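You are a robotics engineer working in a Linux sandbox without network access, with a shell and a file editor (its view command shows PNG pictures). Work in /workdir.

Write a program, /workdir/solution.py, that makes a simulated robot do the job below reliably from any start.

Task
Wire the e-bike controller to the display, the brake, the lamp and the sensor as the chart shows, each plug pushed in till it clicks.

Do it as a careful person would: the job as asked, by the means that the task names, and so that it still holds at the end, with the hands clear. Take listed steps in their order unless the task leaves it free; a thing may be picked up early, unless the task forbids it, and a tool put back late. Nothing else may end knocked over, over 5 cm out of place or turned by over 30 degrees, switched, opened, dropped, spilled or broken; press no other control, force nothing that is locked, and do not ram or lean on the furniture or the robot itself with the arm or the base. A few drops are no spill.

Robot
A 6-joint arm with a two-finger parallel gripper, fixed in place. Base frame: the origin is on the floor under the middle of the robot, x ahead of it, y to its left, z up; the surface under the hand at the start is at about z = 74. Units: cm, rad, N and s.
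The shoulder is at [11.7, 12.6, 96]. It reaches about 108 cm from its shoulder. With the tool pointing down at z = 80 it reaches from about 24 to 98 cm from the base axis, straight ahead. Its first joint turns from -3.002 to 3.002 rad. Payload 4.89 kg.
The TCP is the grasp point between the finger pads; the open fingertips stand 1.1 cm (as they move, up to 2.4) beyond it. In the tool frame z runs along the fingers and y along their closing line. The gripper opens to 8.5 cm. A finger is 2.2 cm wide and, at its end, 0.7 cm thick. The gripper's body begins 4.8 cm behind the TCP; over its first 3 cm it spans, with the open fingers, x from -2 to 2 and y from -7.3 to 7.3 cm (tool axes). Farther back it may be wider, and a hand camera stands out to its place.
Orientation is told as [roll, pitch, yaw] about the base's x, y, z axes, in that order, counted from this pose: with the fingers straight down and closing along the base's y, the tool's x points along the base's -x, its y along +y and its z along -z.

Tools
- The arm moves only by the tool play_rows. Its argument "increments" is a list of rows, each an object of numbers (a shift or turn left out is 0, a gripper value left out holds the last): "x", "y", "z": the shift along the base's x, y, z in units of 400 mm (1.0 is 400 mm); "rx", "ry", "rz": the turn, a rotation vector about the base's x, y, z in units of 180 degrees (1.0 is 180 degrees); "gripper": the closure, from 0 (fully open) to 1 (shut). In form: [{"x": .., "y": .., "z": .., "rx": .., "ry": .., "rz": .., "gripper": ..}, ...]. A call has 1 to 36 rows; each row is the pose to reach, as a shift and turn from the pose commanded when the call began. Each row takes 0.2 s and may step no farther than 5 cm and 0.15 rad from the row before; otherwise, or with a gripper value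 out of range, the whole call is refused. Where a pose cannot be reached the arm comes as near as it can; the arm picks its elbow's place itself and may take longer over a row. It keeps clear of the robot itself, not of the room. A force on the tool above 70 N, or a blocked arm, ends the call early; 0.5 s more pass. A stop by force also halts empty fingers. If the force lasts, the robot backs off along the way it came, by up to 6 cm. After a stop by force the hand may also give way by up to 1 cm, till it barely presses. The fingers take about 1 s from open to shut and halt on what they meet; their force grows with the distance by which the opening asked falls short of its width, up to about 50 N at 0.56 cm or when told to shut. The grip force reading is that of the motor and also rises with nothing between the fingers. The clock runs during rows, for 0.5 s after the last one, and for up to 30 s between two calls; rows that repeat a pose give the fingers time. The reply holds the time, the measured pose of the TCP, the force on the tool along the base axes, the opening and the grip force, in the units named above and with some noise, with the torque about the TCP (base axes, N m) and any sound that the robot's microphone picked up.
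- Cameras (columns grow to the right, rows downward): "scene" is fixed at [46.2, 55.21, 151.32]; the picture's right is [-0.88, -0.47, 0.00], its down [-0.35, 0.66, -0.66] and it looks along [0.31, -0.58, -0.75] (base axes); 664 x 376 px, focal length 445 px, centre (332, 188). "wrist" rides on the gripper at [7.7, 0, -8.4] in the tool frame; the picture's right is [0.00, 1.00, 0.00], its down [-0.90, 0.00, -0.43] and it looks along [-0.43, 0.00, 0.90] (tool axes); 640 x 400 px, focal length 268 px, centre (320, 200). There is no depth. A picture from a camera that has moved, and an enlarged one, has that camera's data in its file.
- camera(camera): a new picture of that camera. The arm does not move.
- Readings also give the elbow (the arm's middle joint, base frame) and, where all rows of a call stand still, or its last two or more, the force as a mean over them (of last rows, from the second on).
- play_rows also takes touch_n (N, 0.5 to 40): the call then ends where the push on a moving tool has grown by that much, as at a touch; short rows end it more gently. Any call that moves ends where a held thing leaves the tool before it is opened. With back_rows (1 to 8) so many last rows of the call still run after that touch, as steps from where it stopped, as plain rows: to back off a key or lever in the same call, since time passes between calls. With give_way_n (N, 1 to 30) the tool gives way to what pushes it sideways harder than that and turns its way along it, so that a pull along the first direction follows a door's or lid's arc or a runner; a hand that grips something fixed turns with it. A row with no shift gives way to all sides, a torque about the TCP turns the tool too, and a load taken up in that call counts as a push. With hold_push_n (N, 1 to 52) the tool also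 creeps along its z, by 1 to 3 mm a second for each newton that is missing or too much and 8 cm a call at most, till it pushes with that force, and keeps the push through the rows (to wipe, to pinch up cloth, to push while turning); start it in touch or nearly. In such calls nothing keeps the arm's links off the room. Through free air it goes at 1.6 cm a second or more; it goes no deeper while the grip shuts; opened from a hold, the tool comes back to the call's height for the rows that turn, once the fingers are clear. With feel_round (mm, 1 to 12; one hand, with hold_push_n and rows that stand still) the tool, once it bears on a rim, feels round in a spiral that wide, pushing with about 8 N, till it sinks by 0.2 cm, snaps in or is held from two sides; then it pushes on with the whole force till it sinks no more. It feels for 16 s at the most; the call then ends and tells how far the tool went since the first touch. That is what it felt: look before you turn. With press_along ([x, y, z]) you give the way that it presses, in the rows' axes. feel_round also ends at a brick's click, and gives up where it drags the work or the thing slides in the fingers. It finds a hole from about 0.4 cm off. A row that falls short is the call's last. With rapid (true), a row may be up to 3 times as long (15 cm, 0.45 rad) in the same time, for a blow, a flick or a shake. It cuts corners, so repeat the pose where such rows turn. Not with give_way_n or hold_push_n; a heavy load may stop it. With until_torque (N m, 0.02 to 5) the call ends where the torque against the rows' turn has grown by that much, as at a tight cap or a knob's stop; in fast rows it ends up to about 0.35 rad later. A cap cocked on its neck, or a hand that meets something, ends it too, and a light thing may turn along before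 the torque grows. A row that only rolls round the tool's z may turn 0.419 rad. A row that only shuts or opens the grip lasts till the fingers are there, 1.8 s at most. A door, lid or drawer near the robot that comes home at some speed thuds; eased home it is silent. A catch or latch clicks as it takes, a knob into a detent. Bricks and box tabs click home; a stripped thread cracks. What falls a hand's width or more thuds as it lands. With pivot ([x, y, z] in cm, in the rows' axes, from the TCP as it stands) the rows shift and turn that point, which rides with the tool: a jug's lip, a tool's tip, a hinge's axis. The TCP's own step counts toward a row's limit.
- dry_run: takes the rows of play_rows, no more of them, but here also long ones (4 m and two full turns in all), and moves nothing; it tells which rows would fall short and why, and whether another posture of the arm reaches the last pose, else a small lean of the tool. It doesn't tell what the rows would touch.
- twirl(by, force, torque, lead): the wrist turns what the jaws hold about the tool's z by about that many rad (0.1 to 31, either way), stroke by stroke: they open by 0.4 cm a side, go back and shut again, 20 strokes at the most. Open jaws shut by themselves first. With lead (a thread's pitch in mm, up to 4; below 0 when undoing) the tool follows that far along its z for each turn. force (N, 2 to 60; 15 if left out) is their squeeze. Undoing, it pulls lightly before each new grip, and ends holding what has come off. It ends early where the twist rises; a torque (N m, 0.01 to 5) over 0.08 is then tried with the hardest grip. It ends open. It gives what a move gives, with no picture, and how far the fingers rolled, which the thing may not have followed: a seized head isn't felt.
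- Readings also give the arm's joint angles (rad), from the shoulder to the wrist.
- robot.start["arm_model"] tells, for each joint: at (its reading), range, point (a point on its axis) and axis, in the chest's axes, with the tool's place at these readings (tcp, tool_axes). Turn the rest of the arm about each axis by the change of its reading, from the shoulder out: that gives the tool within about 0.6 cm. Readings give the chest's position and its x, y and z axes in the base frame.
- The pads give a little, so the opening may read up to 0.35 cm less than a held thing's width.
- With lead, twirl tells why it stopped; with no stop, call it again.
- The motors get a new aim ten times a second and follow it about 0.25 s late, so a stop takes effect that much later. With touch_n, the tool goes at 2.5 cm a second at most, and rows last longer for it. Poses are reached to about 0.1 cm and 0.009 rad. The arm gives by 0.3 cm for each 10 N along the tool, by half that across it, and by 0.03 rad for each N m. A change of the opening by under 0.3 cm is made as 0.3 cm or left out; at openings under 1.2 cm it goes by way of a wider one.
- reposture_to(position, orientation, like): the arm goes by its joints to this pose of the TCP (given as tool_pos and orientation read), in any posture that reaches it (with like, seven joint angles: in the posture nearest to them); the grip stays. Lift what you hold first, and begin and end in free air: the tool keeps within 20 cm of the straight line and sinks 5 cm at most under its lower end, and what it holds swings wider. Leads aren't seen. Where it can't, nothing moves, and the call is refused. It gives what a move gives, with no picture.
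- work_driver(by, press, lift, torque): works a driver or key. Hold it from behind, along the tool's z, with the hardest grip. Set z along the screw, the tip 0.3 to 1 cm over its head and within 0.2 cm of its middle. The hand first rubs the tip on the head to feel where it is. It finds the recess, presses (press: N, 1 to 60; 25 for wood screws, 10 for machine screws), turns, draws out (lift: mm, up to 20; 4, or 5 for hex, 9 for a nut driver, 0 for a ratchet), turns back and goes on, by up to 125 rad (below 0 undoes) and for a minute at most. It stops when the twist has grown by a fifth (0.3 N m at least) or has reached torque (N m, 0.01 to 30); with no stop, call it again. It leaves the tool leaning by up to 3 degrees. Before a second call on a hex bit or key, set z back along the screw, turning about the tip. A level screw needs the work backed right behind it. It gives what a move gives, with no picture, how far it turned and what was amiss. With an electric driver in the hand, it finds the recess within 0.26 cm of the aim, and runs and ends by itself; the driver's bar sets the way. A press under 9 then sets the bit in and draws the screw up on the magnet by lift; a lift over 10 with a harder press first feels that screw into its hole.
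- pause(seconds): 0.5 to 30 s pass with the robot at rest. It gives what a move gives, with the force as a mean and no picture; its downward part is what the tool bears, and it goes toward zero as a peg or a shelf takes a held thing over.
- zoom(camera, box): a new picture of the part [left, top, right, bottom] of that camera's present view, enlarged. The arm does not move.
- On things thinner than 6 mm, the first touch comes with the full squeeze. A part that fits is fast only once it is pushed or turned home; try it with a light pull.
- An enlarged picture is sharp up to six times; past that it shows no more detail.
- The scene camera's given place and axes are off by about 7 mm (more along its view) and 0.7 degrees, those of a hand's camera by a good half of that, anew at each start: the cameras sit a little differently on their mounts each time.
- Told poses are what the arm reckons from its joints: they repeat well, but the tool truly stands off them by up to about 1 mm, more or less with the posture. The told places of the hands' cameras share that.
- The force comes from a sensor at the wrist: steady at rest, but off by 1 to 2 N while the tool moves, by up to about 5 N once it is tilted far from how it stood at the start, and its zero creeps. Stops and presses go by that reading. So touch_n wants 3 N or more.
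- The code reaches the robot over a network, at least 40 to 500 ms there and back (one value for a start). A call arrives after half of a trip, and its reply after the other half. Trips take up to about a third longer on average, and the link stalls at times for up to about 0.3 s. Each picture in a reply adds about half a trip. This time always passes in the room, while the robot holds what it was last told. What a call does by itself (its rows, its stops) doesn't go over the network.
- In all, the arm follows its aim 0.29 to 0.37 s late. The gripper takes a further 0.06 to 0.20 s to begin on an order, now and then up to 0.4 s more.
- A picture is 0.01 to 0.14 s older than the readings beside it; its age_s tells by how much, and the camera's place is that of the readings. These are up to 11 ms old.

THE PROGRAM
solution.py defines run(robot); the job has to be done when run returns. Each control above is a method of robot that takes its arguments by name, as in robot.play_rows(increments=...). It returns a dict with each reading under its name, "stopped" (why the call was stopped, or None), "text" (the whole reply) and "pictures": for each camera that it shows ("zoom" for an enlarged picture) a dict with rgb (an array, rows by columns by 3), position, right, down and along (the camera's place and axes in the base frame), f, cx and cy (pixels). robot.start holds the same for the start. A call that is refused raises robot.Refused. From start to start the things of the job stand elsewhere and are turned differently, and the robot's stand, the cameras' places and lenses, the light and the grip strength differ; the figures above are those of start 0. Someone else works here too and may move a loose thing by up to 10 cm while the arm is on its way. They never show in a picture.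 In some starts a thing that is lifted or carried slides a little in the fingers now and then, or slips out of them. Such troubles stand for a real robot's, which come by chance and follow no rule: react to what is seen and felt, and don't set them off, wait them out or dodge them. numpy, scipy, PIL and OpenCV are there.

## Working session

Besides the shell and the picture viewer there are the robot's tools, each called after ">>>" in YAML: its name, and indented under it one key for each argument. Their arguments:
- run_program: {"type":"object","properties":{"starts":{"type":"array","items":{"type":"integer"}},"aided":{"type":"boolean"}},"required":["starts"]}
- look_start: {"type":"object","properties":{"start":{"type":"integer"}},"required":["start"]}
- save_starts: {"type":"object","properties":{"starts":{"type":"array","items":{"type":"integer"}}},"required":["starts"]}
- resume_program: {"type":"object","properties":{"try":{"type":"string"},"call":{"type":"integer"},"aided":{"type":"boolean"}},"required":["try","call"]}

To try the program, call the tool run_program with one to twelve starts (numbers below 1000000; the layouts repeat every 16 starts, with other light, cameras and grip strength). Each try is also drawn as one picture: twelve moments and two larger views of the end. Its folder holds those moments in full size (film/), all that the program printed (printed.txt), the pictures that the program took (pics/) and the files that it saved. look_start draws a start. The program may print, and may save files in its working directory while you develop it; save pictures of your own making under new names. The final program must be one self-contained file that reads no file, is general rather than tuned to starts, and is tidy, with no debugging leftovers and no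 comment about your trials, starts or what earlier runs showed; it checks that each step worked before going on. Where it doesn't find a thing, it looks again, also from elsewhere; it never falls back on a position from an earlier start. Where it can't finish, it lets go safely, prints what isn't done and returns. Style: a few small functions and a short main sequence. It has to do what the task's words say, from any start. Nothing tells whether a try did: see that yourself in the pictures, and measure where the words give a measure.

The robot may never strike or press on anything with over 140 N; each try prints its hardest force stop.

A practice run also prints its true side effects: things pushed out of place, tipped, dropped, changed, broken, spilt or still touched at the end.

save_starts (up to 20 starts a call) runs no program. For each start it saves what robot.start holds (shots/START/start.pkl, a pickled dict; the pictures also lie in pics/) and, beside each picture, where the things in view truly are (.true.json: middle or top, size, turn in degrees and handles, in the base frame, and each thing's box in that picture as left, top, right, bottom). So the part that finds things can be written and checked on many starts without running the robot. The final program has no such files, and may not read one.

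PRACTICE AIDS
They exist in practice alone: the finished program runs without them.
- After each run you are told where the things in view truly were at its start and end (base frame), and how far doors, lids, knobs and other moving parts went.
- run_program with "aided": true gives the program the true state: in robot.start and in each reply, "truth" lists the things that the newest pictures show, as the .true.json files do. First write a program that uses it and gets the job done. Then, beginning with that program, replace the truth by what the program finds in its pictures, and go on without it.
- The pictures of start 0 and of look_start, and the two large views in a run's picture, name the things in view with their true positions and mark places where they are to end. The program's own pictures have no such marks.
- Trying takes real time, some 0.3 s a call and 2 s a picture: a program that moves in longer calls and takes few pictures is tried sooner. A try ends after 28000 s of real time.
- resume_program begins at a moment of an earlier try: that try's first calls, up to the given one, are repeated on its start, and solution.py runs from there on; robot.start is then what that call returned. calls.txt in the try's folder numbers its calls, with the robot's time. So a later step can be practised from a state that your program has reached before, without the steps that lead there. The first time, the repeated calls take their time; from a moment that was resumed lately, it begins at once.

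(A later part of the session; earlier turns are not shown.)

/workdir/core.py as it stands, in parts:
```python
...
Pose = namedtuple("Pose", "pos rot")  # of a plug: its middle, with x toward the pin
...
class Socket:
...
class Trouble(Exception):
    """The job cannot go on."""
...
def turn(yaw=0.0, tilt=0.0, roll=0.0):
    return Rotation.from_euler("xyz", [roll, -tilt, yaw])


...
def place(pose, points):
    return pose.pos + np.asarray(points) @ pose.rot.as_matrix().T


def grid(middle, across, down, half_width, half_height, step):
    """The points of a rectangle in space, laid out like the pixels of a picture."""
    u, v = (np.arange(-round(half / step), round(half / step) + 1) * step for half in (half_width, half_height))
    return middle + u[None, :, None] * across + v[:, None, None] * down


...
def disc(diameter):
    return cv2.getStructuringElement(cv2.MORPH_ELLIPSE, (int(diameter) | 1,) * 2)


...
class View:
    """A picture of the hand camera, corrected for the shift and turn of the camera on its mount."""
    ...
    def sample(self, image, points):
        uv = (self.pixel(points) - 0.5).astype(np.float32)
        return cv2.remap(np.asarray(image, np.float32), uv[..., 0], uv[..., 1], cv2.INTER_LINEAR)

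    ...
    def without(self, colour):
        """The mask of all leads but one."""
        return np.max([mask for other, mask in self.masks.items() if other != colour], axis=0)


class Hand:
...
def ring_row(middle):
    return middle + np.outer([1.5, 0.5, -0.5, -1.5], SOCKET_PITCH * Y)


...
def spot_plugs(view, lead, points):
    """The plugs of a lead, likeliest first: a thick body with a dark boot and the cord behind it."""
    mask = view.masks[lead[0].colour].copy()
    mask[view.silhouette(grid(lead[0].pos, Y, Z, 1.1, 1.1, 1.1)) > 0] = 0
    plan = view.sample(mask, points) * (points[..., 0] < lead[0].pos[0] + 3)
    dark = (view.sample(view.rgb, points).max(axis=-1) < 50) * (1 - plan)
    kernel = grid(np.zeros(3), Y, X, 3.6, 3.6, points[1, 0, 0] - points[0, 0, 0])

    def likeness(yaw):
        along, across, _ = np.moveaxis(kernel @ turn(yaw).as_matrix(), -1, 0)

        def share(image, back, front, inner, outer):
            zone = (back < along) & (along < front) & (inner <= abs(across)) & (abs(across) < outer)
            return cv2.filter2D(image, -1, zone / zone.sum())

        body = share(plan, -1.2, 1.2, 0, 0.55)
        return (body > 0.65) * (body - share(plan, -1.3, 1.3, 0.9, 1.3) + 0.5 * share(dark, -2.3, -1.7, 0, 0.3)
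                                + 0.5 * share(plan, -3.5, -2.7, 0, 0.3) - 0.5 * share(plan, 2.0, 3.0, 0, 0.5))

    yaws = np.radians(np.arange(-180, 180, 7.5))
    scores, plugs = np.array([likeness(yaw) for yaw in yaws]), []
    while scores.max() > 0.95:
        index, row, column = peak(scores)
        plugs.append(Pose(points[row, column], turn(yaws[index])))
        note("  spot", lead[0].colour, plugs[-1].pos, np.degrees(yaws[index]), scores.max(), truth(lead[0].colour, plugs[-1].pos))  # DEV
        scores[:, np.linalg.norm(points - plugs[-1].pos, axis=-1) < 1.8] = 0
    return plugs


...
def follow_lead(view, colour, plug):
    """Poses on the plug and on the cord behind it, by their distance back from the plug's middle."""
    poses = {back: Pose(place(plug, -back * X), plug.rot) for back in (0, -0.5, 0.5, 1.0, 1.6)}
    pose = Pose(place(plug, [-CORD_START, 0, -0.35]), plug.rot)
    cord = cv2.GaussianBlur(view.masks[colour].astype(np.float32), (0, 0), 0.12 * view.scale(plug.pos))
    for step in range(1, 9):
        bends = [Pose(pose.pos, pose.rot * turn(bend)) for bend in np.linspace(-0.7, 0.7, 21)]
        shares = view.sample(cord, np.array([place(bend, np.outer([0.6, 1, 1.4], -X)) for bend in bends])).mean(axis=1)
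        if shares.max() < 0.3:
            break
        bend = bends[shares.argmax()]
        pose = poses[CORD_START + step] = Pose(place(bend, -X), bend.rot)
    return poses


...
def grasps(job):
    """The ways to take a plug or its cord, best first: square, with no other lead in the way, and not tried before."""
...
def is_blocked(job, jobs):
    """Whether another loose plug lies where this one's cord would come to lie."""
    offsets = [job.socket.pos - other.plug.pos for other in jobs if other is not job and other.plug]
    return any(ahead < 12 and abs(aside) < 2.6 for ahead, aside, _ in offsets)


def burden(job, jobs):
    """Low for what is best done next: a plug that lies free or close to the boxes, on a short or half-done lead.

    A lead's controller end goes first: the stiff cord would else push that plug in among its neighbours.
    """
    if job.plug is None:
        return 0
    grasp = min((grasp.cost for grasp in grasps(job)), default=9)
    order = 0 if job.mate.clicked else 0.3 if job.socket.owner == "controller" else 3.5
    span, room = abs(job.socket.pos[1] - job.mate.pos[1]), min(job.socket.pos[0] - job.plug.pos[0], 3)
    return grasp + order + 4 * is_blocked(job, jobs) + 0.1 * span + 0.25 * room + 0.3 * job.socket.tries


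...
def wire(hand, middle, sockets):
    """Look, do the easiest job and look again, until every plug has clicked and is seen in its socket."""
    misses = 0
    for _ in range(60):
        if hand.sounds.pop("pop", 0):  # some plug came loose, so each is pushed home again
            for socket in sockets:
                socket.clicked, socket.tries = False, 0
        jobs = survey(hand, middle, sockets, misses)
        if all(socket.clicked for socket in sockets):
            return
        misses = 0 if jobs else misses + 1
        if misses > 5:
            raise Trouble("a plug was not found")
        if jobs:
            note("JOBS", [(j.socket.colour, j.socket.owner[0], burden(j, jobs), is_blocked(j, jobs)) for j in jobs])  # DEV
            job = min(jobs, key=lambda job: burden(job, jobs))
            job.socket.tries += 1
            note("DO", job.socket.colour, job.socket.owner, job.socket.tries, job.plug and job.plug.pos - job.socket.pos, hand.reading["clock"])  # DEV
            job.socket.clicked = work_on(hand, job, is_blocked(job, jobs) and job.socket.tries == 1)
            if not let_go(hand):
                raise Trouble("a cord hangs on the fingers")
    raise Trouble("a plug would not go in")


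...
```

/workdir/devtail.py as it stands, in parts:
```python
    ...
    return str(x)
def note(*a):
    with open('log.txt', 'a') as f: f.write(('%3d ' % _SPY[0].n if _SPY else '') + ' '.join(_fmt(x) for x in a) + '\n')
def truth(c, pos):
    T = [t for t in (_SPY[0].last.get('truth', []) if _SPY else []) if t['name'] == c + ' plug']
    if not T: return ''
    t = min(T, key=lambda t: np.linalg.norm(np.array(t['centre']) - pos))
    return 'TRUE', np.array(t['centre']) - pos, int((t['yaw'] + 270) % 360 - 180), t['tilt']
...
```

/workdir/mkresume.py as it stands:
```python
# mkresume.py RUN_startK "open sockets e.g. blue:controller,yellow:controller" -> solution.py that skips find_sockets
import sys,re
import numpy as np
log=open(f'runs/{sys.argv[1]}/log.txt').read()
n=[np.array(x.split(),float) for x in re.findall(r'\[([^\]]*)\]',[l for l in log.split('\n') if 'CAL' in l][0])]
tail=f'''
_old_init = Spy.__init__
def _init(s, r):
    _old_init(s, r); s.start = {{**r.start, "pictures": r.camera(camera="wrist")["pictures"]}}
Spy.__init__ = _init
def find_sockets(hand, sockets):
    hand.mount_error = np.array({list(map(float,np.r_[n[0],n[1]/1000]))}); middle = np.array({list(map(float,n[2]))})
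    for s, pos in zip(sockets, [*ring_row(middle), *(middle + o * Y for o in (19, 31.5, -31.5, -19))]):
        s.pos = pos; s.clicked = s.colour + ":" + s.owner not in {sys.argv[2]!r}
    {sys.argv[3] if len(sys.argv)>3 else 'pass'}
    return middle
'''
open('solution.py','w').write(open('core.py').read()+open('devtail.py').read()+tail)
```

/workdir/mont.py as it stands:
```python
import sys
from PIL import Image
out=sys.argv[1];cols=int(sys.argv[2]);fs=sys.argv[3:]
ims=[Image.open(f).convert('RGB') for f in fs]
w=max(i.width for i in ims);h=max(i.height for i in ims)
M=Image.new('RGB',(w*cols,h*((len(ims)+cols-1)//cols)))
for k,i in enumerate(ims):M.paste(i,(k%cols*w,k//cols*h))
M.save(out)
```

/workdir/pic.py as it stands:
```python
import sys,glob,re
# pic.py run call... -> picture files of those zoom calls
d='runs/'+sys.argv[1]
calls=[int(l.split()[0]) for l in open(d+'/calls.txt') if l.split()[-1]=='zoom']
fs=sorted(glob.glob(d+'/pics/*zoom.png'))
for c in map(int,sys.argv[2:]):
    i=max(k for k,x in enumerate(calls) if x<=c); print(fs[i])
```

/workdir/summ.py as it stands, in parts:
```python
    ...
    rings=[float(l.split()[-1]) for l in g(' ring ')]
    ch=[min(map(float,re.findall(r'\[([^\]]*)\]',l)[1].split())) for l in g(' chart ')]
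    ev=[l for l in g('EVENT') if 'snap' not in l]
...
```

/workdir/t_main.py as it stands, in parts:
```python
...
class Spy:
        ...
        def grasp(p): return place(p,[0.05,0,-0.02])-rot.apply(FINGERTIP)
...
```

```bash
cd /workdir && python3 mont.py m.png 2 $(python3 pic.py 030_start48 302 368 370 372) && grep -n "green" runs/030_start48/log.txt | head -40 | cut -c1-200
```

```text
15: 30   spot green [79.03 34.40 74.65] -7.50 1.88 (TRUE [-0.23 -0.20 -0.05] -10 90)
16: 30   spot green [73.93 3.50 74.65] -7.50 1.83 (TRUE [-0.33 -0.10 -0.05] -10 90)
17: 30 JOBS ((yellow d 7.18 False) (yellow c 3.98 False) (blue d 5.34 False) (blue c 6.28 True) (red c 2.28 False) (red d 5.47 False) (green c 3.98 False) (green d 7.20 False))
25: 47   spot green [79.18 34.25 74.65] -7.50 1.87 (TRUE [-0.38 -0.05 -0.05] -10 90)
26: 47   spot green [73.93 3.50 74.65] -7.50 1.85 (TRUE [-0.33 -0.10 -0.05] -10 90)
31: 49 JOBS ((red c 2.58 False) (red d 5.47 False) (green c 3.98 False) (green d 7.18 False) (yellow d 7.18 False) (yellow c 3.98 False) (blue d 5.34 False) (blue c 6.28 True))
43: 74   spot green [79.18 34.25 74.65] -7.50 1.84 (TRUE [-0.38 -0.05 -0.05] -10 90)
44: 74   spot green [73.78 3.50 74.65] -7.50 1.80 (TRUE [-0.18 -0.10 -0.05] -10 90)
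50: 76 JOBS ((red d 1.98 False) (green c 3.98 False) (green d 7.18 False) (yellow d 7.18 False) (yellow c 3.98 False) (blue d 5.34 False) (blue c 6.28 True))
61:102   spot green [79.03 34.40 74.65] -7.50 1.88 (TRUE [-0.23 -0.20 -0.05] -10 90)
62:102   spot green [73.93 3.50 74.65] -7.50 1.84 (TRUE [-0.33 -0.10 -0.05] -10 90)
67:104 JOBS ((green c 3.98 False) (green d 7.18 False) (yellow d 7.18 False) (yellow c 3.98 False) (blue d 5.34 False) (blue c 6.28 True))
68:104 DO green controller 1 [-12.55 -0.80 -2.15] 194.10
76:121   spot green [79.18 34.40 74.65] -7.50 1.87 (TRUE [-0.38 -0.20 0.05] -10 90)
81:123 JOBS ((green d 7.18 False) (yellow d 7.18 False) (yellow c 3.98 False) (blue d 5.34 False) (blue c 6.28 True))
97:149   spot green [78.88 34.40 74.65] -7.50 1.86 (TRUE [-0.08 -0.20 0.05] -10 90)
98:149 JOBS ((yellow d 7.18 False) (yellow c 4.28 False) (blue d 5.34 False) (blue c 2.28 False) (green d 7.18 False))
111:168   spot green [79.18 34.25 74.65] -7.50 1.88 (TRUE [-0.38 -0.05 0.05] -10 90)
112:168 JOBS ((yellow d 7.18 False) (yellow c 4.28 False) (blue d 5.75 False) (blue c 2.58 False) (green d 7.18 False))
129:196   spot green [79.18 34.25 74.65] -7.50 1.87 (TRUE [-0.38 -0.05 0.05] -10 90)
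130:196 JOBS ((yellow d 7.18 False) (yellow c 4.28 False) (blue d 1.67 False) (green d 7.18 False))
146:224   spot green [79.18 34.25 74.65] -7.50 1.87 (TRUE [-0.38 -0.05 0.05] -10 90)
147:224 JOBS ((yellow d 7.19 False) (yellow c 4.28 False) (green d 7.18 False))
163:250   spot green [79.03 34.40 74.65] -7.50 1.88 (TRUE [-0.23 -0.20 0.05] -10 90)
164:250 JOBS ((yellow d 7.18 False) (yellow c 5.09 False) (green d 7.21 False))
181:277   spot green [79.03 34.40 74.65] -7.50 1.88 (TRUE [-0.23 -0.20 0.05] -10 90)
182:277 JOBS ((yellow d 3.68 False) (green d 7.18 False))
193:302   spot green [79.03 34.40 74.65] -7.50 1.88 (TRUE [-0.23 -0.20 0.05] -10 90)
194:302 JOBS ((green d 7.18 False))
195:302 DO green device 1 [-7.45 0.83 -2.15] 572.90
202:319   spot green [81.73 39.05 74.65] -15.00 1.81 (TRUE [-0.23 0.05 -0.05] -15 90)
203:319 JOBS ((green d 7.48 False))
204:319 DO green device 2 [-4.75 5.48 -2.15] 609.10
209:334   marks green (-0.66 -0.77) (TRUE [-0.48 -0.00 -0.08] 1 90) 1.27
213:342   spot green [77.08 33.80 74.65] -7.50 1.84 (TRUE [-0.18 -0.20 -0.05] -12 90)
214:342 JOBS ((green d 7.78 False))
215:342 DO green device 3 [-9.40 0.23 -2.15] 655.30
219:354   marks green (-0.06 -0.01) (TRUE [0.12 0.01 -0.02] -1 90) 1.27
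225:368   filled? green device 1.00 True
226:368   spot green [86.53 34.70 74.65] 0.00 1.88 (TRUE [-1.53 -1.20 2.15] -1 91)
```

View /workdir/m.png

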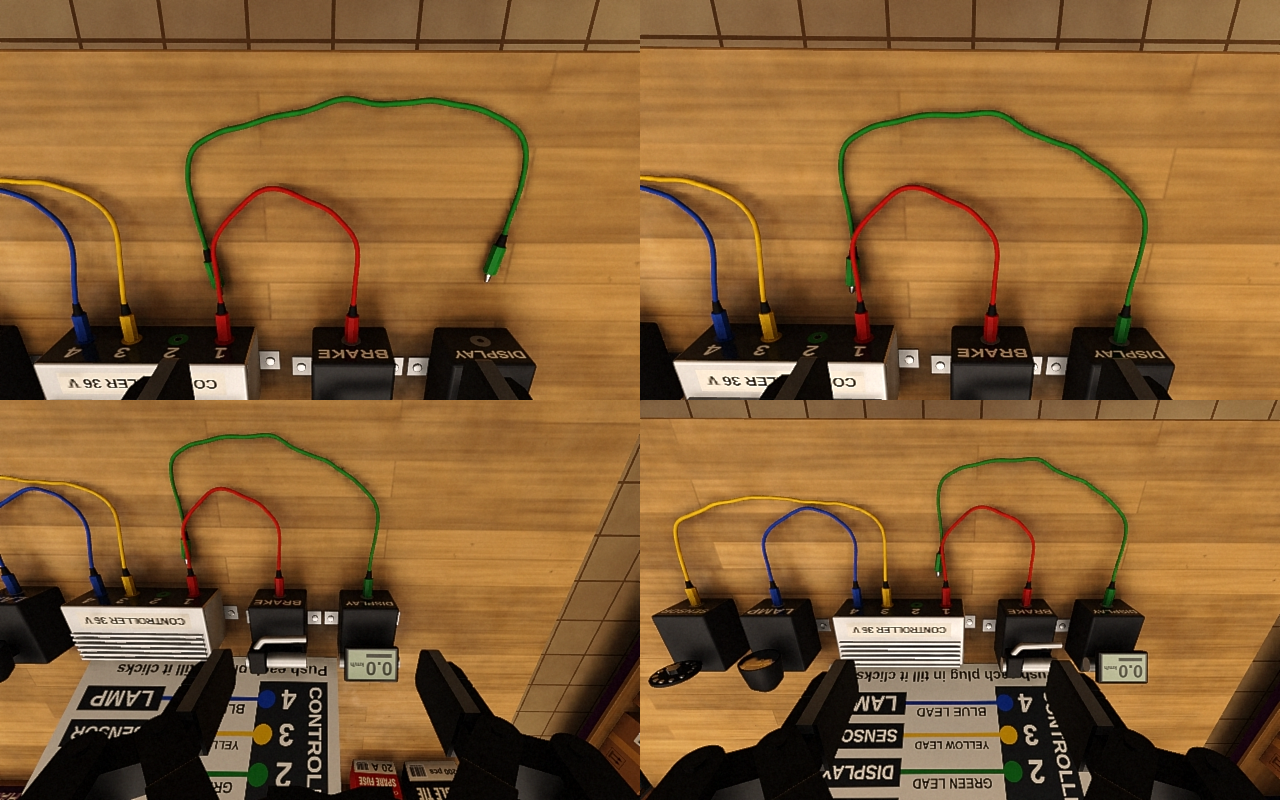

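```bash
cd /workdir && cat dev.py && cat t_main.py | head -40; python3 - <<'E'
import re
s=open('core.py').read()
old='''        body = share(plan, -1.2, 1.2, 0, 0.55)
        return (body > 0.65) * (body - share(plan, -1.3, 1.3, 0.9, 1.3) + 0.5 * share(dark, -2.3, -1.7, 0, 0.3)
'''
print(old in s)
E
grep -n "CAL" runs/030_start48/log.txt
```

```text
import json,numpy as np,cv2
from PIL import Image
def load(f):
    f=f.replace('.png','')
    d=json.load(open(f+'.json'));d={k:(np.array(v,float) if isinstance(v,list) else v) for k,v in d.items()}
    d['rgb']=np.array(Image.open(f+'.png').convert('RGB'));return d
def ray(p,u,v):
    d=p['along']+p['right']*(u-p['cx'])/p['f']+p['down']*(v-p['cy'])/p['f'];return d/np.linalg.norm(d)
def proj(p,X):
    d=np.asarray(X,float)-p['position'];z=d@p['along']
    return np.stack([p['cx']+p['f']*(d@p['right'])/z,p['cy']+p['f']*(d@p['down'])/z],-1)
def tri(obs):
    A=np.zeros((3,3));b=np.zeros(3)
    for p,u,v in obs:
        d=ray(p,u,v);M=np.eye(3)-np.outer(d,d);A+=M;b+=M@p['position']
    X=np.linalg.solve(A,b);return X.round(2),[(proj(p,X)-[u,v]).round(1) for p,u,v in obs]
def hit(p,u,v,ax,val):
    d=ray(p,u,v);return p['position']+d*(val-p['position'][ax])/d[ax]
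def warp(p,o,a,b,w,h,res):
    U,V=np.meshgrid((np.arange(int(w/res))+.5)*res,(np.arange(int(h/res))+.5)*res)
    X=np.array(o)+U[...,None]*np.array(a)+V[...,None]*np.array(b)
    q=proj(p,X).astype(np.float32)-.5
    return cv2.remap(p['rgb'],q[...,0],q[...,1],cv2.INTER_CUBIC)
def truth_near(robot_reply,c,pos):
    T=[t for t in robot_reply.get('truth',[]) if t['name']==c+' plug']
    if not T: return None
    t=min(T,key=lambda t:np.linalg.norm(np.array(t['centre'])-pos));return t['centre'],t['yaw']+90,t['tilt']
class Spy:
    def __init__(s,r): s.r=r;s.start=r.start;s.Refused=r.Refused;s.last=r.start
    def __getattr__(s,n):
        f=getattr(s.r,n)
        def g(**k):
            x=f(**k)
            if x.get('truth'): s.last=x
            return x
        return g
def run(robot):
    import pickle
    robot=Spy(robot);log=[]
    hand=Hand(robot)
    rings=calibrate(hand,find_controller(hand));middle=rings.mean(0)
    dv=find_devices(hand,middle)
    face=middle[0];table=middle[2]-SOCKET_HEIGHT
    hand.move(hand.pose.pos+[-5,0,8])
    found=[]
    for side in (-1,1):
        hand.move(np.array([face-13,middle[1]+17*side,table+26]),turn())
        c=np.array([face-13,middle[1]+17*side,table+.65])
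        view=hand.look(c,54);M=view.masks()
        log.append(('survey',view.picture,robot.last.get('truth'),c))
        for col in (['red','green'] if side>0 else ['blue','yellow']):
            for p,s in spot_plugs(view,M[col],c,face):
                q,e=fit_plug(view,M[col],p,ON_TABLE)
                print('S',col,round(s,2),q.pos.round(2),round(np.degrees(heading(q.rot))),round(e,3),truth_near(robot.last,col,q.pos))
                if q.pos[0]<face-4: found.append((col,q))
    found=[found[0],found[-1]]
    for (col,p),sock in zip(found,[dict(zip(COLOURS,rings))[f[0]] for f in found]):
        rot=turn(heading(p.rot),TILT)
        def grasp(p): return place(p,[0.05,0,-0.02])-rot.apply(FINGERTIP)
        hand.move(grasp(p)+7*Z,rot,opening=2.7)
        view=hand.look(p.pos,10);M=view.masks()
        log.append(('close',view.picture,robot.last.get('truth'),col,p))
        for fr in (np.array([1,1,1,1,1,0]),ON_TABLE):
True
3: 16 CAL 28 [-0.21 -0.24 -0.68] [-2.11 -2.26 -5.56] [86.48 2.05 76.80] 0.33 1.08
```

```bash
cd /workdir && python3 - <<'E'
s=open('core.py').read()
s=s.replace('''    dark = (view.sample(view.rgb, points).max(axis=-1) < 50) * (1 - plan)
''','''    dark = (view.sample(view.rgb, points).max(axis=-1) < 50) * (1 - plan)
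    covered = cv2.dilate(view.sample(view.without(lead[0].colour), points), disc(3)) * (1 - plan)
''')
s=s.replace('''        body = share(plan, -1.2, 1.2, 0, 0.55)
''','''        body = share(plan, -1.2, 1.2, 0, 0.55)
        body += 0.7 * np.minimum(share(covered, -1.2, 1.2, 0, 0.55), 1.5 * body)  # another lead may run across it
''')
open('core.py','w').write(s)
E
cat > t_spot.py <<'E'
import sys,glob,re,importlib.util,subprocess
import numpy as np
import dev
def mod(f):
    m={}
    exec(open(f).read()+'\ndef note(*a):\n    if a[0]=="  spot": LOG.append((a[2],a[3],a[4]))\ndef truth(*a): return ""\nLOG=[]\n',m); return m
import types
def load(f,name):
    m=types.ModuleType(name); sys.modules[name]=m
    exec(open(f).read()+'\ndef note(*a):\n    if a[0]=="  spot": LOG.append((a[2],a[3],a[4]))\ndef truth(*a): return ""\nLOG=[]\n',m.__dict__); return m
A,B=load('core_v5.py','A'),load('core.py','B')
def work(d):
    out=[]
    log=open(d+'/log.txt').read().split('\n')
    n=[np.array(x.split(),float) for x in re.findall(r'\[([^\]]*)\]',[l for l in log if 'CAL' in l][0])]
    me=np.r_[n[0],n[1]/1000];middle=n[2]
    calls=[int(l.split()[0]) for l in open(d+'/calls.txt') if l.split()[-1]=='zoom']
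    fs=sorted(glob.glob(d+'/pics/*zoom.png'))
    sc=sorted({(int(l.split()[0]),l.split()[2]) for l in log if ' spot ' in l})
    for c,col in sc:
        p=dev.load(fs[max(k for k,x in enumerate(calls) if x<=c)])
        side=1 if col in('red','green') else -1
        res=[]
        for M in (A,B):
            v=M.View(p,me);centre=middle+[-13,16*side,M.PLUG_RADIUS-M.SOCKET_HEIGHT]
            s=M.Socket(col,'controller',M.ring_row(middle)[list(M.COLOURS).index(col)])
            M.LOG.clear();M.spot_plugs(v,[s],M.grid(centre,M.Y,M.X,38,18,0.15));res.append(list(M.LOG))
        a,b=res
        if len(a)!=len(b) or any(np.linalg.norm(x[0]-y[0])>0.3 or abs(x[1]-y[1])>8 for x,y in zip(sorted(a,key=lambda t:t[0][1]),sorted(b,key=lambda t:t[0][1]))):
            f=lambda L:' '.join(f'({x[0][0]:.1f},{x[0][1]:.1f},{x[1]:.0f},{x[2]:.2f})' for x in L)
            out.append(f'{d[5:]} {c} {col} A {f(a)} B {f(b)}')
    return out,len(sc)
from multiprocessing import Pool
with Pool(4) as P:
    tot=0
    for o,n in P.imap(work,sorted(sum((glob.glob(f'runs/{r}_start*') for r in sys.argv[1:]),[]))):
        tot+=n
        for l in o: print(l)
    print(tot)
E
nproc; time python3 t_spot.py 030 029
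```

```text
< truncated: earlier output is in /tmp/bash_jobs.1000/6ba2a18af935/stdout >
4,3.3,0,1.69) (78.6,17.6,90,1.12) (78.3,15.5,-90,1.00)
029_start46 167 green A (86.7,39.9,15,1.85) (91.4,3.3,0,1.70) B (86.7,39.9,15,1.85) (91.4,3.3,0,1.70) (78.6,17.3,90,1.05) (78.3,15.5,-90,0.99)
029_start51 30 yellow A (81.0,0.8,15,1.99) (89.1,-29.4,15,1.94) (85.3,-30.1,-180,1.40) (80.1,-31.1,-172,1.16) (82.0,-31.0,0,1.05) B (81.0,0.8,15,1.99) (89.1,-29.4,15,1.94) (85.3,-30.1,-180,1.40) (73.2,-16.4,-75,1.17) (73.9,-21.9,112,1.16) (80.1,-31.1,-172,1.16) (82.0,-31.0,0,1.05)
029_start51 111 yellow A (89.2,-29.4,7,1.96) (91.3,0.9,0,1.67) (87.2,0.9,172,1.67) (85.3,-29.8,-180,1.52) (80.1,-30.4,-180,1.18) (85.3,0.8,-180,1.05) (83.5,-30.4,0,0.99) B (89.2,-29.4,7,1.96) (91.3,0.9,0,1.67) (87.2,0.9,172,1.67) (85.3,-29.8,-180,1.52) (77.5,-11.7,-90,1.30) (77.8,-8.8,75,1.25) (80.1,-30.4,-180,1.18) (85.3,0.8,-180,1.05) (83.5,-30.4,0,0.99)
029_start51 165 green A (78.7,37.6,22,1.83) (91.3,3.4,0,1.70) B (78.7,37.6,22,1.83) (91.3,3.4,0,1.70) (76.6,12.3,-60,1.03)
029_start51 165 red A (85.8,30.1,0,1.95) (84.4,9.7,-7,1.88) B (85.8,30.1,0,1.95) (84.4,9.7,-7,1.88) (76.3,13.3,-90,1.16)
029_start53 28 yellow A (78.4,-32.6,-7,1.94) (83.2,-1.7,-7,1.87) (74.0,-0.9,-180,1.15) (78.7,-1.2,-180,1.01) B (78.4,-32.6,-7,1.94) (83.2,-1.7,-7,1.87) (79.3,-1.2,-180,1.44) (74.0,-0.9,-180,1.15)
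029_start53 30 green A (75.1,31.5,0,1.99) (73.3,0.8,-7,1.89) B (75.1,31.5,0,1.99) (73.3,0.8,-7,1.89) (74.9,0.0,-22,0.98)
029_start59 164 blue A (89.8,-22.2,-22,1.89) (81.7,-41.0,-22,1.88) B (89.8,-22.2,-22,1.89) (81.7,-41.0,-22,1.88) (75.7,-33.5,90,1.06) (77.4,-28.2,-120,1.02) (76.8,-30.0,75,0.96)
029_start59 164 yellow A (86.4,-49.0,-15,1.98) (91.3,-14.2,0,1.68) (87.4,-14.2,172,1.67) B (86.4,-49.0,-15,1.98) (91.3,-14.2,0,1.68) (87.4,-14.2,172,1.67) (77.1,-28.6,68,1.23) (76.2,-32.1,-98,1.17) (75.2,-35.2,-98,1.09)
029_start59 190 blue A (82.3,-41.2,-22,1.85) (91.3,-19.0,0,1.57) B (82.3,-41.2,-22,1.85) (91.3,-19.0,0,1.57) (76.0,-34.5,-120,1.01)
029_start59 190 yellow A (86.5,-49.0,-15,1.98) (91.3,-14.2,0,1.65) (87.4,-14.2,172,1.63) (85.3,-14.6,-180,1.03) B (86.5,-49.0,-15,1.98) (91.3,-14.2,0,1.65) (87.4,-14.2,172,1.63) (75.7,-36.8,-90,1.24) (85.3,-14.6,-180,1.03) (76.0,-34.4,-90,1.01)
029_start59 216 yellow A (86.4,-49.0,-15,1.98) (91.3,-14.2,0,1.65) (87.4,-14.2,172,1.63) B (86.4,-49.0,-15,1.98) (91.3,-14.2,0,1.65) (87.4,-14.2,172,1.63) (78.0,-22.4,-98,1.14)
029_start60 85 yellow A (88.3,-19.4,7,1.99) (91.1,-50.6,0,1.96) B (88.3,-19.4,7,1.99) (91.1,-50.6,0,1.96) (77.3,-30.2,90,1.02)
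029_start60 193 yellow A (90.5,-50.0,-22,1.97) (91.3,-14.2,7,1.70) (87.5,-14.3,172,1.65) B (90.5,-50.0,-22,1.97) (91.3,-14.2,7,1.70) (87.5,-14.3,172,1.65) (78.4,-24.4,105,1.04)
029_start60 218 yellow A (90.7,-50.0,-22,1.92) (91.3,-14.0,7,1.66) (87.5,-14.2,172,1.65) (85.6,-14.3,-180,0.98) B (90.7,-50.0,-22,1.92) (91.3,-14.0,7,1.66) (87.5,-14.2,172,1.65) (79.8,-25.9,-75,1.14) (79.1,-29.5,-98,1.09) (85.6,-14.3,-180,0.98)
029_start60 244 yellow A (90.5,-50.0,-22,1.95) (91.3,-14.2,7,1.70) (87.4,-14.3,172,1.65) (85.3,-14.5,-180,0.99) B (90.5,-50.0,-22,1.95) (91.3,-14.2,7,1.70) (87.4,-14.3,172,1.65) (78.5,-23.6,105,1.13) (79.1,-27.4,-90,1.05) (85.3,-14.5,-180,0.99)
029_start60 260 yellow A (82.9,-44.5,7,1.98) (91.3,-14.2,7,1.69) (87.5,-14.6,-165,1.63) (85.5,-14.3,-180,0.97) B (82.9,-44.5,7,1.98) (91.3,-14.2,7,1.69) (87.5,-14.6,-165,1.63) (78.1,-24.2,-98,1.21) (85.5,-14.3,-180,0.97) (78.5,-20.5,90,0.96)
029_start62 28 green A (82.7,37.6,-7,1.91) (79.3,6.6,-7,1.83) B (82.7,37.6,-7,1.91) (79.3,6.6,-7,1.83) (68.3,19.5,82,1.08)
029_start62 28 red A (72.1,3.4,-15,1.96) (78.2,22.6,-15,1.91) B (72.1,3.4,-15,1.96) (78.2,22.6,-15,1.91) (67.6,16.2,60,0.99)
029_start62 56 green A (82.7,37.8,-7,1.88) (79.4,6.6,0,1.88) B (82.7,37.8,-7,1.88) (79.4,6.6,0,1.88) (71.8,21.4,90,1.25)
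029_start62 56 red A (78.1,25.9,15,1.93) (91.4,8.1,0,1.67) B (78.1,25.9,15,1.93) (91.4,8.1,0,1.67) (71.8,21.1,112,1.12)
029_start62 84 green A (84.8,39.1,7,1.90) (82.7,1.5,-38,1.80) B (84.8,39.1,7,1.90) (82.7,1.5,-38,1.80) (78.7,17.1,-98,1.06)
Still running in the background as job /tmp/bash_jobs.1000/6ba2a18af935 (pid 5483).
```

```bash
cd /workdir && kill -- -$(cat /tmp/bash_jobs.1000/6ba2a18af935/pid) 2>/dev/null; nproc; grep "start48" /tmp/bash_jobs.1000/6ba2a18af935/stdout | cut -c1-250 | head -30
```

```text
2
```

```bash
cd /workdir && cat > t_spot2.py <<'E'
import sys,glob,re,types
import numpy as np
import dev
def load(src,name):
    m=types.ModuleType(name); sys.modules[name]=m
    exec(src+'\ndef note(*a):\n    if a[0]=="  spot": LOG.append((a[2],a[3],a[4]))\ndef truth(*a): return ""\nLOG=[]\n',m.__dict__); return m
src=open('core.py').read()
V={'B':src,'C':src.replace('- 0.5 * share(plan, 2.0, 3.0, 0, 0.5)','- 1.5 * share(plan, 2.0, 3.0, 0, 0.9)')}
V={k:load(v,k) for k,v in V.items()}
cases=[('030_start48',c,'green') for c in (121,149,302,368,370,372)]+[('029_start51',30,'yellow'),('029_start51',111,'yellow'),('029_start59',164,'yellow'),('029_start62',56,'green'),('029_start53',28,'yellow'),('029_start60',260,'yellow')]
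for d,c,col in cases:
    d='runs/'+d
    log=open(d+'/log.txt').read().split('\n')
    n=[np.array(x.split(),float) for x in re.findall(r'\[([^\]]*)\]',[l for l in log if 'CAL' in l][0])]
    me=np.r_[n[0],n[1]/1000];middle=n[2]
    calls=[int(l.split()[0]) for l in open(d+'/calls.txt') if l.split()[-1]=='zoom']
    fs=sorted(glob.glob(d+'/pics/*zoom.png'))
    p=dev.load(fs[max(k for k,x in enumerate(calls) if x<=c)])
    side=1 if col in('red','green') else -1
    for k,M in V.items():
        v=M.View(p,me);centre=middle+[-13,16*side,M.PLUG_RADIUS-M.SOCKET_HEIGHT]
        s=M.Socket(col,'controller',M.ring_row(middle)[list(M.COLOURS).index(col)])
        M.LOG.clear();M.spot_plugs(v,[s],M.grid(centre,M.Y,M.X,38,18,0.15))
        print(d[5:],c,col,k,' '.join(f'({x[0][0]:.1f},{x[0][1]:.1f},{x[1]:.0f},{x[2]:.2f})' for x in M.LOG))
E
time python3 t_spot2.py
```

```text
030_start48 121 green B (79.2,34.4,-7,1.87) (80.5,7.9,7,1.51)
030_start48 121 green C (79.2,34.4,-7,1.87) (80.5,7.9,7,1.51)
030_start48 149 green B (78.9,34.4,-7,1.86) (80.5,7.9,7,1.50)
030_start48 149 green C (78.9,34.4,-7,1.86) (80.5,7.9,7,1.50)
030_start48 302 green B (79.0,34.4,-7,1.88) (80.5,7.9,7,1.51)
030_start48 302 green C (79.0,34.4,-7,1.88) (80.5,7.9,7,1.51)
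030_start48 368 green B (86.5,34.7,0,1.89) (80.8,7.7,-22,1.03)
030_start48 368 green C (86.5,34.7,0,1.89) (80.8,7.7,-22,1.03)
030_start48 370 green B (86.1,34.1,0,1.87)
030_start48 370 green C (86.1,34.1,0,1.87)
030_start48 372 green B (86.1,35.0,0,1.81) (80.8,7.7,0,1.00)
030_start48 372 green C (86.1,35.0,0,1.81) (80.8,7.7,0,1.00)
029_start51 30 yellow B (81.0,0.8,15,1.99) (89.1,-29.4,15,1.94) (85.3,-30.1,-180,1.40) (73.2,-16.4,-75,1.17) (73.9,-21.9,112,1.16) (80.1,-31.1,-172,1.16) (82.0,-31.0,0,1.05)
029_start51 30 yellow C (81.0,0.8,15,1.99) (89.1,-29.4,15,1.94) (73.2,-16.4,-75,1.17) (73.9,-21.9,112,1.16) (79.5,-31.0,-180,1.15) (85.3,-30.2,-165,1.07)
029_start51 111 yellow B (89.2,-29.4,7,1.96) (91.3,0.9,0,1.67) (87.2,0.9,172,1.67) (85.3,-29.8,-180,1.52) (77.5,-11.7,-90,1.30) (77.8,-8.8,75,1.25) (80.1,-30.4,-180,1.18) (85.3,0.8,-180,1.05) (83.5,-30.4,0,0.99)
029_start51 111 yellow C (89.2,-29.4,7,1.96) (91.3,0.9,0,1.66) (87.6,1.1,165,1.39) (79.9,-30.4,-180,1.18) (85.3,-29.8,-180,1.12) (77.5,-11.7,-90,1.04)
029_start59 164 yellow B (86.4,-49.0,-15,1.98) (91.3,-14.2,0,1.68) (87.4,-14.2,172,1.67) (77.1,-28.6,68,1.23) (76.2,-32.1,-98,1.17) (75.2,-35.2,-98,1.09)
029_start59 164 yellow C (86.4,-49.0,-15,1.98) (91.3,-14.1,7,1.66) (87.2,-14.2,172,1.46) (77.4,-28.2,-90,0.97) (75.2,-35.2,-98,0.95)
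029_start62 56 green B (82.7,37.8,-7,1.88) (79.4,6.6,0,1.88) (71.8,21.4,90,1.25)
029_start62 56 green C (82.7,37.8,-7,1.88) (79.4,6.6,0,1.88) (71.9,22.6,-105,0.99)
029_start53 28 yellow B (78.4,-32.6,-7,1.94) (83.2,-1.7,-7,1.87) (79.3,-1.2,-180,1.44) (74.0,-0.9,-180,1.15)
029_start53 28 yellow C (78.4,-32.6,-7,1.94) (83.2,-1.7,-7,1.87) (79.3,-1.1,172,1.15) (74.0,-0.8,-180,1.09)
029_start60 260 yellow B (82.9,-44.5,7,1.98) (91.3,-14.2,7,1.69) (87.5,-14.6,-165,1.63) (78.1,-24.2,-98,1.21) (85.5,-14.3,-180,0.97) (78.5,-20.5,90,0.96)
029_start60 260 yellow C (82.9,-44.5,7,1.98) (91.3,-14.2,7,1.67) (87.5,-14.2,165,1.37) (78.2,-24.7,-90,1.20)
real	0m52.395s
user	0m52.151s
sys	0m0.468s
```

```bash
cd /workdir && python3 - <<'E'
s=open('core.py').read()
s=s.replace('- 0.5 * share(plan, 2.0, 3.0, 0, 0.5)','- 1.5 * share(plan, 2.0, 3.0, 0, 0.9)')
open('core.py','w').write(s)
E
sed -n 360,372p runs/030_start48/calls.txt; python3 mkresume.py 030_start48 "green:controller"; grep -v "filled?" runs/030_start56/log.txt | grep -v " spot " | cut -c1-170 | sed -n 1,400p | grep -n "press\|FAULT\|DO \|EVENT\|marks" | head -90
```

```text
360 684.0 s play_rows
361 685.2 s play_rows
362 686.5 s play_rows
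363 687.6 s play_rows
364 689.4 s play_rows
365 691.5 s play_rows
366 696.9 s play_rows
367 698.8 s play_rows
368 698.9 s zoom
369 702.5 s play_rows
370 702.6 s zoom
371 706.6 s play_rows
372 706.7 s zoom
10: 30 DO red controller 1 [-9.70 -0.05 -2.15] 43.30
14: 42   marks red (-0.10 0.07) (TRUE [0.16 -0.04 0.05] 0 90) 1.29
15: 48     EVENT snap  (83.76 8.74 78.85) (-12.50 0.70 0.00)
16: 49   press 22.35 True [-0.54 -0.02 -0.05] 14.20 [0.57 0.03 0.21] (TRUE [85.00 8.70 76.80] 0 90)
19: 57 DO red device 1 [-11.95 8.25 -2.15] 96.60
23: 65   FAULT move [4.85 3.49 0.00]
25: 76 DO red device 2 [-6.25 9.00 -2.15] 144.80
29: 88   marks red (-0.10 0.03) (TRUE [0.12 -0.04 0.03] 0 90) 1.29
30: 94     EVENT snap  (83.78 21.01 78.89) (-10.40 0.60 -0.90)
31: 95   press 22.30 True [-0.57 -0.01 -0.04] 16.60 [0.57 -0.02 0.16] (TRUE [85.00 21.00 76.80] 0 90)
34:103 DO blue controller 1 [-7.60 -0.70 -2.15] 198.80
38:115   marks blue (-0.12 -0.01) (TRUE [0.12 -0.00 0.02] 0 90) 1.29
39:121     EVENT snap  (83.81 -4.77 78.86) (-11.50 1.70 -1.70)
40:122   press 22.35 True [-0.55 0.00 -0.02] 18.70 [0.65 0.06 0.14] (TRUE [85.00 -4.80 76.80] 0 90)
43:130 DO blue device 1 [-0.85 -7.35 -2.15] 250.30
49:148 DO blue device 2 [-8.95 -3.45 -2.15] 296.60
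53:156   FAULT drop 0.76
55:167 DO blue device 3 [-4.00 -7.50 -2.15] 339.00
59:179   marks blue (-0.10 0.05) (TRUE [0.07 -0.02 0.06] 0 90) 1.29
60:186     EVENT snap  (83.86 -16.99 78.84) (-17.90 2.20 -1.80)
61:187   press 22.50 True [-0.55 0.00 -0.04] 24.00 [0.83 0.04 0.19] (TRUE [85.00 -17.00 76.80] 0 90)
64:195 DO yellow controller 1 [-2.95 1.25 -2.15] 392.20
68:203   FAULT slide [-0.07 0.00 0.10]
69:210   marks yellow (-0.40 -0.27) (TRUE [0.11 -0.06 -0.02] -1 90) 1.29
71:210   FAULT drop 0.66
73:221 DO green controller 1 [-10.45 0.85 -2.15] 441.80
77:233   marks green (-0.12 0.07) (TRUE [0.15 -0.01 0.10] 0 90) 1.29
78:239     EVENT snap  (83.76 4.27 78.82) (-11.50 0.00 -0.80)
79:240   press 22.25 True [-0.54 -0.01 -0.06] 14.40 [0.55 0.08 0.18] (TRUE [85.00 4.20 76.80] 0 90)
82:248 DO green device 1 [-7.30 2.82 -2.15] 491.10
86:256   FAULT slide [-0.31 0.00 0.28]
87:263   marks green (-0.20 -0.27) (TRUE [0.46 -0.05 -0.18] 0 91) 1.29
88:269   press 22.35 False [-1.20 0.03 -0.09] 26.30 [0.88 -0.14 0.13] (TRUE [84.60 33.50 76.60] 0 95)
90:274   press 22.15 False [-1.27 0.04 -0.19] 26.30 [0.91 -0.01 -0.03] (TRUE [84.60 33.50 76.70] -1 93)
92:282   press 22.45 False [-1.25 0.01 -0.16] 27.10 [0.99 -0.12 0.48] (TRUE [84.60 33.50 76.50] -1 99)
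94:287   press 22.30 False [-1.29 0.01 -0.09] 29.00 [0.82 0.26 -0.03] (TRUE [84.50 33.70 76.60] -5 95)
96:293   press 22.40 False [-1.74 -0.01 -0.08] 29.00 [0.91 -0.04 0.13] (TRUE [84.10 33.20 76.60] -2 92)
100:305 DO green device 2 [-8.50 -0.03 -2.15] 584.50
104:313   FAULT drop 0.50
106:324 DO green device 3 [-7.00 1.17 -2.15] 624.70
110:332   FAULT drop 0.51
112:343 DO yellow controller 2 [-6.70 -0.10 -2.15] 663.80
116:351   FAULT slide [0.65 0.00 -0.14]
117:354   FAULT drop 0.81
119:365 DO green device 4 [-5.65 0.57 -2.15] 706.10
123:373   FAULT slide [-0.42 0.00 0.07]
124:380   marks green (0.20 0.29) (TRUE [0.54 -0.01 0.01] 1 90) 1.29
125:385   press 22.60 False [-1.41 0.05 0.01] 22.80 [0.73 -0.07 0.05] (TRUE [84.50 33.50 76.80] -1 90)
127:390   press 22.40 False [-1.44 0.02 -0.00] 28.10 [0.91 -0.08 0.02] (TRUE [84.50 33.50 77.00] 0 86)
129:395   press 22.50 False [-1.85 0.06 -0.10] 23.20 [0.82 -0.20 0.13] (TRUE [84.10 33.50 76.50] 0 88)
131:402   press 22.25 False [-1.08 -0.03 -0.00] 23.30 [0.76 0.28 -0.01] (TRUE [84.80 33.60 76.80] -4 90)
132:403     EVENT snap  (83.42 33.64 78.83) (-5.90 -2.20 -1.50)
135:408 DO yellow controller 3 [-6.10 0.05 -2.15] 774.40
139:420   marks yellow (-0.14 0.03) (TRUE [0.14 -0.05 0.09] 0 90) 1.29
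140:426     EVENT snap  (83.75 -0.24 78.90) (-9.90 2.50 -1.70)
141:427   press 22.35 True [-0.50 0.00 -0.06] 16.30 [0.46 -0.02 0.17] (TRUE [85.00 -0.30 76.80] 0 90)
144:433 DO yellow device 1 [-4.75 -0.98 -2.15] 816.80
148:445   marks yellow (-0.20 0.01) (TRUE [0.12 0.01 0.11] 0 90) 1.29
149:452     EVENT snap  (83.90 -29.51 78.87) (-18.20 3.00 -2.10)
150:453   press 22.00 True [-0.49 0.01 -0.06] 24.70 [0.79 -0.04 0.29] (TRUE [85.00 -29.50 76.80] 0 90)
```

>>> resume_program:
  try: "030_start48"
  call: 366
  aided: true

```text
start 48: the program ran to its end; ended at 1272 s after 304 calls; force stops 0; side effects: none; picture: runs/031_start48/film.png
truly, at the start (base frame, cm): green lead middle [66.6, 20.4, 74.3]; green plug middle [73.6, 3.4, 74.6], turned -100.0 degrees; green plug middle [78.8, 34.2, 74.6], turned -100.0 degrees; red lead middle [71.4, 19.9, 74.3]; red plug middle [75.8, 8.5, 74.6], turned -103.0 degrees; red plug middle [80.3, 28.3, 74.6], turned -103.0 degrees; blue lead middle [74.1, -17.0, 74.3]; blue plug middle [75.3, -4.8, 74.6], turned -62.0 degrees; blue plug middle [84.9, -22.7, 74.6], turned -62.0 degrees; yellow lead middle [67.0, -13.9, 74.3]; yellow plug middle [81.8, -2.9, 74.6], turned -111.0 degrees; yellow plug middle [70.4, -32.0, 74.6], turned -111.0 degrees
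truly, at the end (base frame, cm): green lead middle [71.6, 21.3, 74.7]; green plug middle [80.3, 7.8, 74.7], turned -98.0 degrees; green plug middle [85.0, 33.5, 76.8], turned -91.0 degrees; red lead middle [76.7, 14.7, 75.3]; red plug middle [85.0, 8.7, 76.7], turned -89.0 degrees; red plug middle [85.0, 21.0, 76.8], turned -91.0 degrees; blue lead middle [76.7, -10.8, 75.4]; blue plug middle [85.0, -4.7, 76.8], turned -91.0 degrees; blue plug middle [85.0, -17.0, 76.8], turned -90.0 degrees; yellow lead middle [74.7, -14.8, 75.1]; yellow plug middle [85.0, -0.3, 76.8], turned -90.0 degrees; yellow plug middle [85.0, -29.5, 76.8], turned -90.0 degrees; wiring chart middle [108.9, 8.8, 87.3], turned -90.0 degrees
Stopped: a plug would not go in. Not plugged in: green lead at its controller
```

```bash
cd /workdir && grep -v "filled?" runs/031_start48/log.txt | cut -c1-170 | head -70; ls runs/031_start48/pics | wc -l
```

```text
  2   spot green [86.38 34.70 74.65] 0.00 1.84 (TRUE [-1.38 -1.20 2.15] -1 91)
  2   spot green [80.68 7.85 74.65] -22.50 1.24 (TRUE [-0.38 -0.05 0.05] -8 90)
  2 JOBS ((green c 12.68 False))
  2 DO green controller 1 [-5.80 3.55 -2.15] 699.00
  7   spot green [86.53 34.70 74.65] 0.00 1.89 (TRUE [-1.53 -1.20 2.15] -1 91)
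  7   spot green [80.68 7.85 74.65] -22.50 1.24 (TRUE [-0.38 -0.05 0.05] -8 90)
  7 JOBS ((green c 12.98 False))
  7 DO green controller 2 [-5.80 3.55 -2.15] 708.90
 12   spot green [86.53 34.70 74.65] 0.00 1.88 (TRUE [-1.53 -1.20 2.15] -1 91)
 12   spot green [80.68 7.85 74.65] -22.50 1.22 (TRUE [-0.38 -0.05 0.05] -8 90)
 12 JOBS ((green c 13.28 False))
 12 DO green controller 3 [-5.80 3.55 -2.15] 718.10
 17   spot green [86.53 34.70 74.65] 0.00 1.88 (TRUE [-1.53 -1.20 2.15] -1 91)
 17   spot green [80.68 7.85 74.65] -22.50 1.25 (TRUE [-0.38 -0.05 0.05] -8 90)
 17 JOBS ((green c 13.58 False))
 17 DO green controller 4 [-5.80 3.55 -2.15] 727.40
 22   spot green [86.53 34.70 74.65] 0.00 1.88 (TRUE [-1.53 -1.20 2.15] -1 91)
 22   spot green [80.98 7.70 74.65] -22.50 1.19 (TRUE [-0.68 0.10 0.05] -8 90)
 22 JOBS ((green c 13.88 False))
 22 DO green controller 5 [-5.50 3.40 -2.15] 737.40
 27   spot green [86.53 34.70 74.65] 0.00 1.86 (TRUE [-1.53 -1.20 2.15] -1 91)
 27   spot green [80.68 7.70 74.65] -22.50 1.19 (TRUE [-0.38 0.10 0.05] -8 90)
 27 JOBS ((green c 14.18 False))
 27 DO green controller 6 [-5.80 3.40 -2.15] 747.50
 32   spot green [86.53 34.70 74.65] 0.00 1.91 (TRUE [-1.53 -1.20 2.15] -1 91)
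 32   spot green [80.83 7.85 74.65] -22.50 1.24 (TRUE [-0.53 -0.05 0.05] -8 90)
 32 JOBS ((green c 14.48 False))
 32 DO green controller 7 [-5.65 3.55 -2.15] 757.00
 37   spot green [86.53 34.70 74.65] 0.00 1.89 (TRUE [-1.53 -1.20 2.15] -1 91)
 37   spot green [80.98 7.70 74.65] -22.50 1.16 (TRUE [-0.68 0.10 0.05] -8 90)
 37 JOBS ((green c 14.78 False))
 37 DO green controller 8 [-5.50 3.40 -2.15] 766.30
 42   spot green [86.53 34.70 74.65] 0.00 1.88 (TRUE [-1.53 -1.20 2.15] -1 91)
 42   spot green [80.98 7.70 74.65] -22.50 1.15 (TRUE [-0.68 0.10 0.05] -8 90)
 42 JOBS ((green c 15.08 False))
 42 DO green controller 9 [-5.50 3.40 -2.15] 775.50
 47   spot green [86.53 34.70 74.65] 0.00 1.91 (TRUE [-1.53 -1.20 2.15] -1 91)
 47   spot green [80.83 7.70 74.65] -22.50 1.20 (TRUE [-0.53 0.10 0.05] -8 90)
 47 JOBS ((green c 15.38 False))
 47 DO green controller 10 [-5.65 3.40 -2.15] 785.50
 52   spot green [86.53 34.70 74.65] 0.00 1.92 (TRUE [-1.53 -1.20 2.15] -1 91)
 52   spot green [80.68 7.85 74.65] -22.50 1.24 (TRUE [-0.38 -0.05 0.05] -8 90)
 52 JOBS ((green c 15.68 False))
 52 DO green controller 11 [-5.80 3.55 -2.15] 795.00
 57   spot green [86.53 34.70 74.65] 0.00 1.90 (TRUE [-1.53 -1.20 2.15] -1 91)
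 57   spot green [80.68 7.85 74.65] -22.50 1.26 (TRUE [-0.38 -0.05 0.05] -8 90)
 57 JOBS ((green c 15.98 False))
 57 DO green controller 12 [-5.80 3.55 -2.15] 805.00
 62   spot green [86.53 34.70 74.65] 0.00 1.90 (TRUE [-1.53 -1.20 2.15] -1 91)
 62   spot green [80.83 7.70 74.65] -22.50 1.21 (TRUE [-0.53 0.10 0.05] -8 90)
 62 JOBS ((green c 16.27 False))
 62 DO green controller 13 [-5.65 3.40 -2.15] 815.30
 67   spot green [86.53 34.70 74.65] 0.00 1.87 (TRUE [-1.53 -1.20 2.15] -1 91)
 67   spot green [80.68 7.70 74.65] -22.50 1.23 (TRUE [-0.38 0.10 0.05] -8 90)
 67 JOBS ((green c 16.57 False))
 67 DO green controller 14 [-5.80 3.40 -2.15] 824.70
 72   spot green [86.53 34.70 74.65] 0.00 1.89 (TRUE [-1.53 -1.20 2.15] -1 91)
 72   spot green [80.83 7.70 74.65] -22.50 1.21 (TRUE [-0.53 0.10 0.05] -8 90)
 72 JOBS ((green c 16.88 False))
 72 DO green controller 15 [-5.65 3.40 -2.15] 834.00
 77   spot green [86.38 34.70 74.65] 0.00 1.91 (TRUE [-1.38 -1.20 2.15] -1 91)
 77   spot green [80.68 7.85 74.65] -22.50 1.24 (TRUE [-0.38 -0.05 0.05] -8 90)
 77 JOBS ((green c 17.18 False))
 77 DO green controller 16 [-5.80 3.55 -2.15] 844.00
 82   spot green [86.53 34.70 74.65] 0.00 1.93 (TRUE [-1.53 -1.20 2.15] -1 91)
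 82   spot green [80.68 7.85 74.65] -22.50 1.23 (TRUE [-0.38 -0.05 0.05] -8 90)
 82 JOBS ((green c 17.48 False))
 82 DO green controller 17 [-5.80 3.55 -2.15] 853.50
 87   spot green [86.53 34.70 74.65] 0.00 1.86 (TRUE [-1.53 -1.20 2.15] -1 91)
 87   spot green [80.83 7.70 74.65] -22.50 1.18 (TRUE [-0.53 0.10 0.05] -8 90)
122
```

```bash
cd /workdir && python3 - <<'E'
s=open('core.py').read()
old=s[s.index("    for step in range(1, 9):\n        bends"):s.index("        bend = bends[shares.argmax()]")]
new='''    reaches, weights = (0.6, 1, 1.4, 2, 2.6, 3.2), (1, 1, 1, 0.3, 0.3, 0.3)  # the far ones bridge a covered stretch
    for step in range(1, 9):
        bends = [Pose(pose.pos, pose.rot * turn(bend)) for bend in np.linspace(-0.7, 0.7, 21)]
        shares = view.sample(cord, np.array([place(bend, np.outer(reaches, -X)) for bend in bends])) @ weights
        if shares.max() < 0.3:
            break
'''
s=s.replace(old,new)
s=s.replace("grasp = min((grasp.cost for grasp in grasps(job)), default=9)","grasp = min((grasp.cost for grasp in grasps(job)), default=np.inf)")
old=s[s.index("        misses = 0 if jobs else misses + 1"):s.index("            job.socket.tries += 1")]
new='''        burdens = [burden(job, jobs) for job in jobs]
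        misses = 0 if np.isfinite(burdens).any() else misses + 1
        if misses > 5:
            raise Trouble("a plug was not found, or no way to take it")
        note("JOBS", [(j.socket.colour, j.socket.owner[0], b, is_blocked(j, jobs)) for j, b in zip(jobs, burdens)])  # DEV
        if not misses:
            job = jobs[np.argmin(burdens)]
'''
s=s.replace(old,new)
open('core.py','w').write(s)
E
python3 mkresume.py 030_start48 "green:controller"
```

```text
(no output)
```

>>> resume_program:
  try: "030_start48"
  call: 366
  aided: true

```text
start 48: the program ran to its end; ended at 779 s after 44 calls; force stops 0; side effects: none; picture: runs/032_start48/film.png
truly, at the start (base frame, cm): green lead middle [66.6, 20.4, 74.3]; green plug middle [73.6, 3.4, 74.6], turned -100.0 degrees; green plug middle [78.8, 34.2, 74.6], turned -100.0 degrees; red lead middle [71.4, 19.9, 74.3]; red plug middle [75.8, 8.5, 74.6], turned -103.0 degrees; red plug middle [80.3, 28.3, 74.6], turned -103.0 degrees; blue lead middle [74.1, -17.0, 74.3]; blue plug middle [75.3, -4.8, 74.6], turned -62.0 degrees; blue plug middle [84.9, -22.7, 74.6], turned -62.0 degrees; yellow lead middle [67.0, -13.9, 74.3]; yellow plug middle [81.8, -2.9, 74.6], turned -111.0 degrees; yellow plug middle [70.4, -32.0, 74.6], turned -111.0 degrees
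truly, at the end (base frame, cm): green lead middle [74.7, 19.0, 75.1]; green plug middle [85.0, 4.2, 76.8], turned -90.0 degrees; green plug middle [85.0, 33.5, 76.8], turned -90.0 degrees; red lead middle [76.8, 14.6, 75.3]; red plug middle [85.0, 8.7, 76.7], turned -89.0 degrees; red plug middle [85.0, 21.0, 76.8], turned -91.0 degrees; blue lead middle [76.7, -10.8, 75.4]; blue plug middle [85.0, -4.7, 76.8], turned -91.0 degrees; blue plug middle [85.0, -17.0, 76.8], turned -90.0 degrees; yellow lead middle [74.7, -14.8, 75.1]; yellow plug middle [85.0, -0.3, 76.8], turned -90.0 degrees; yellow plug middle [85.0, -29.5, 76.8], turned -90.0 degrees; wiring chart middle [108.9, 8.8, 87.3], turned -90.0 degrees
All eight plugs have clicked and stand in their sockets.
```

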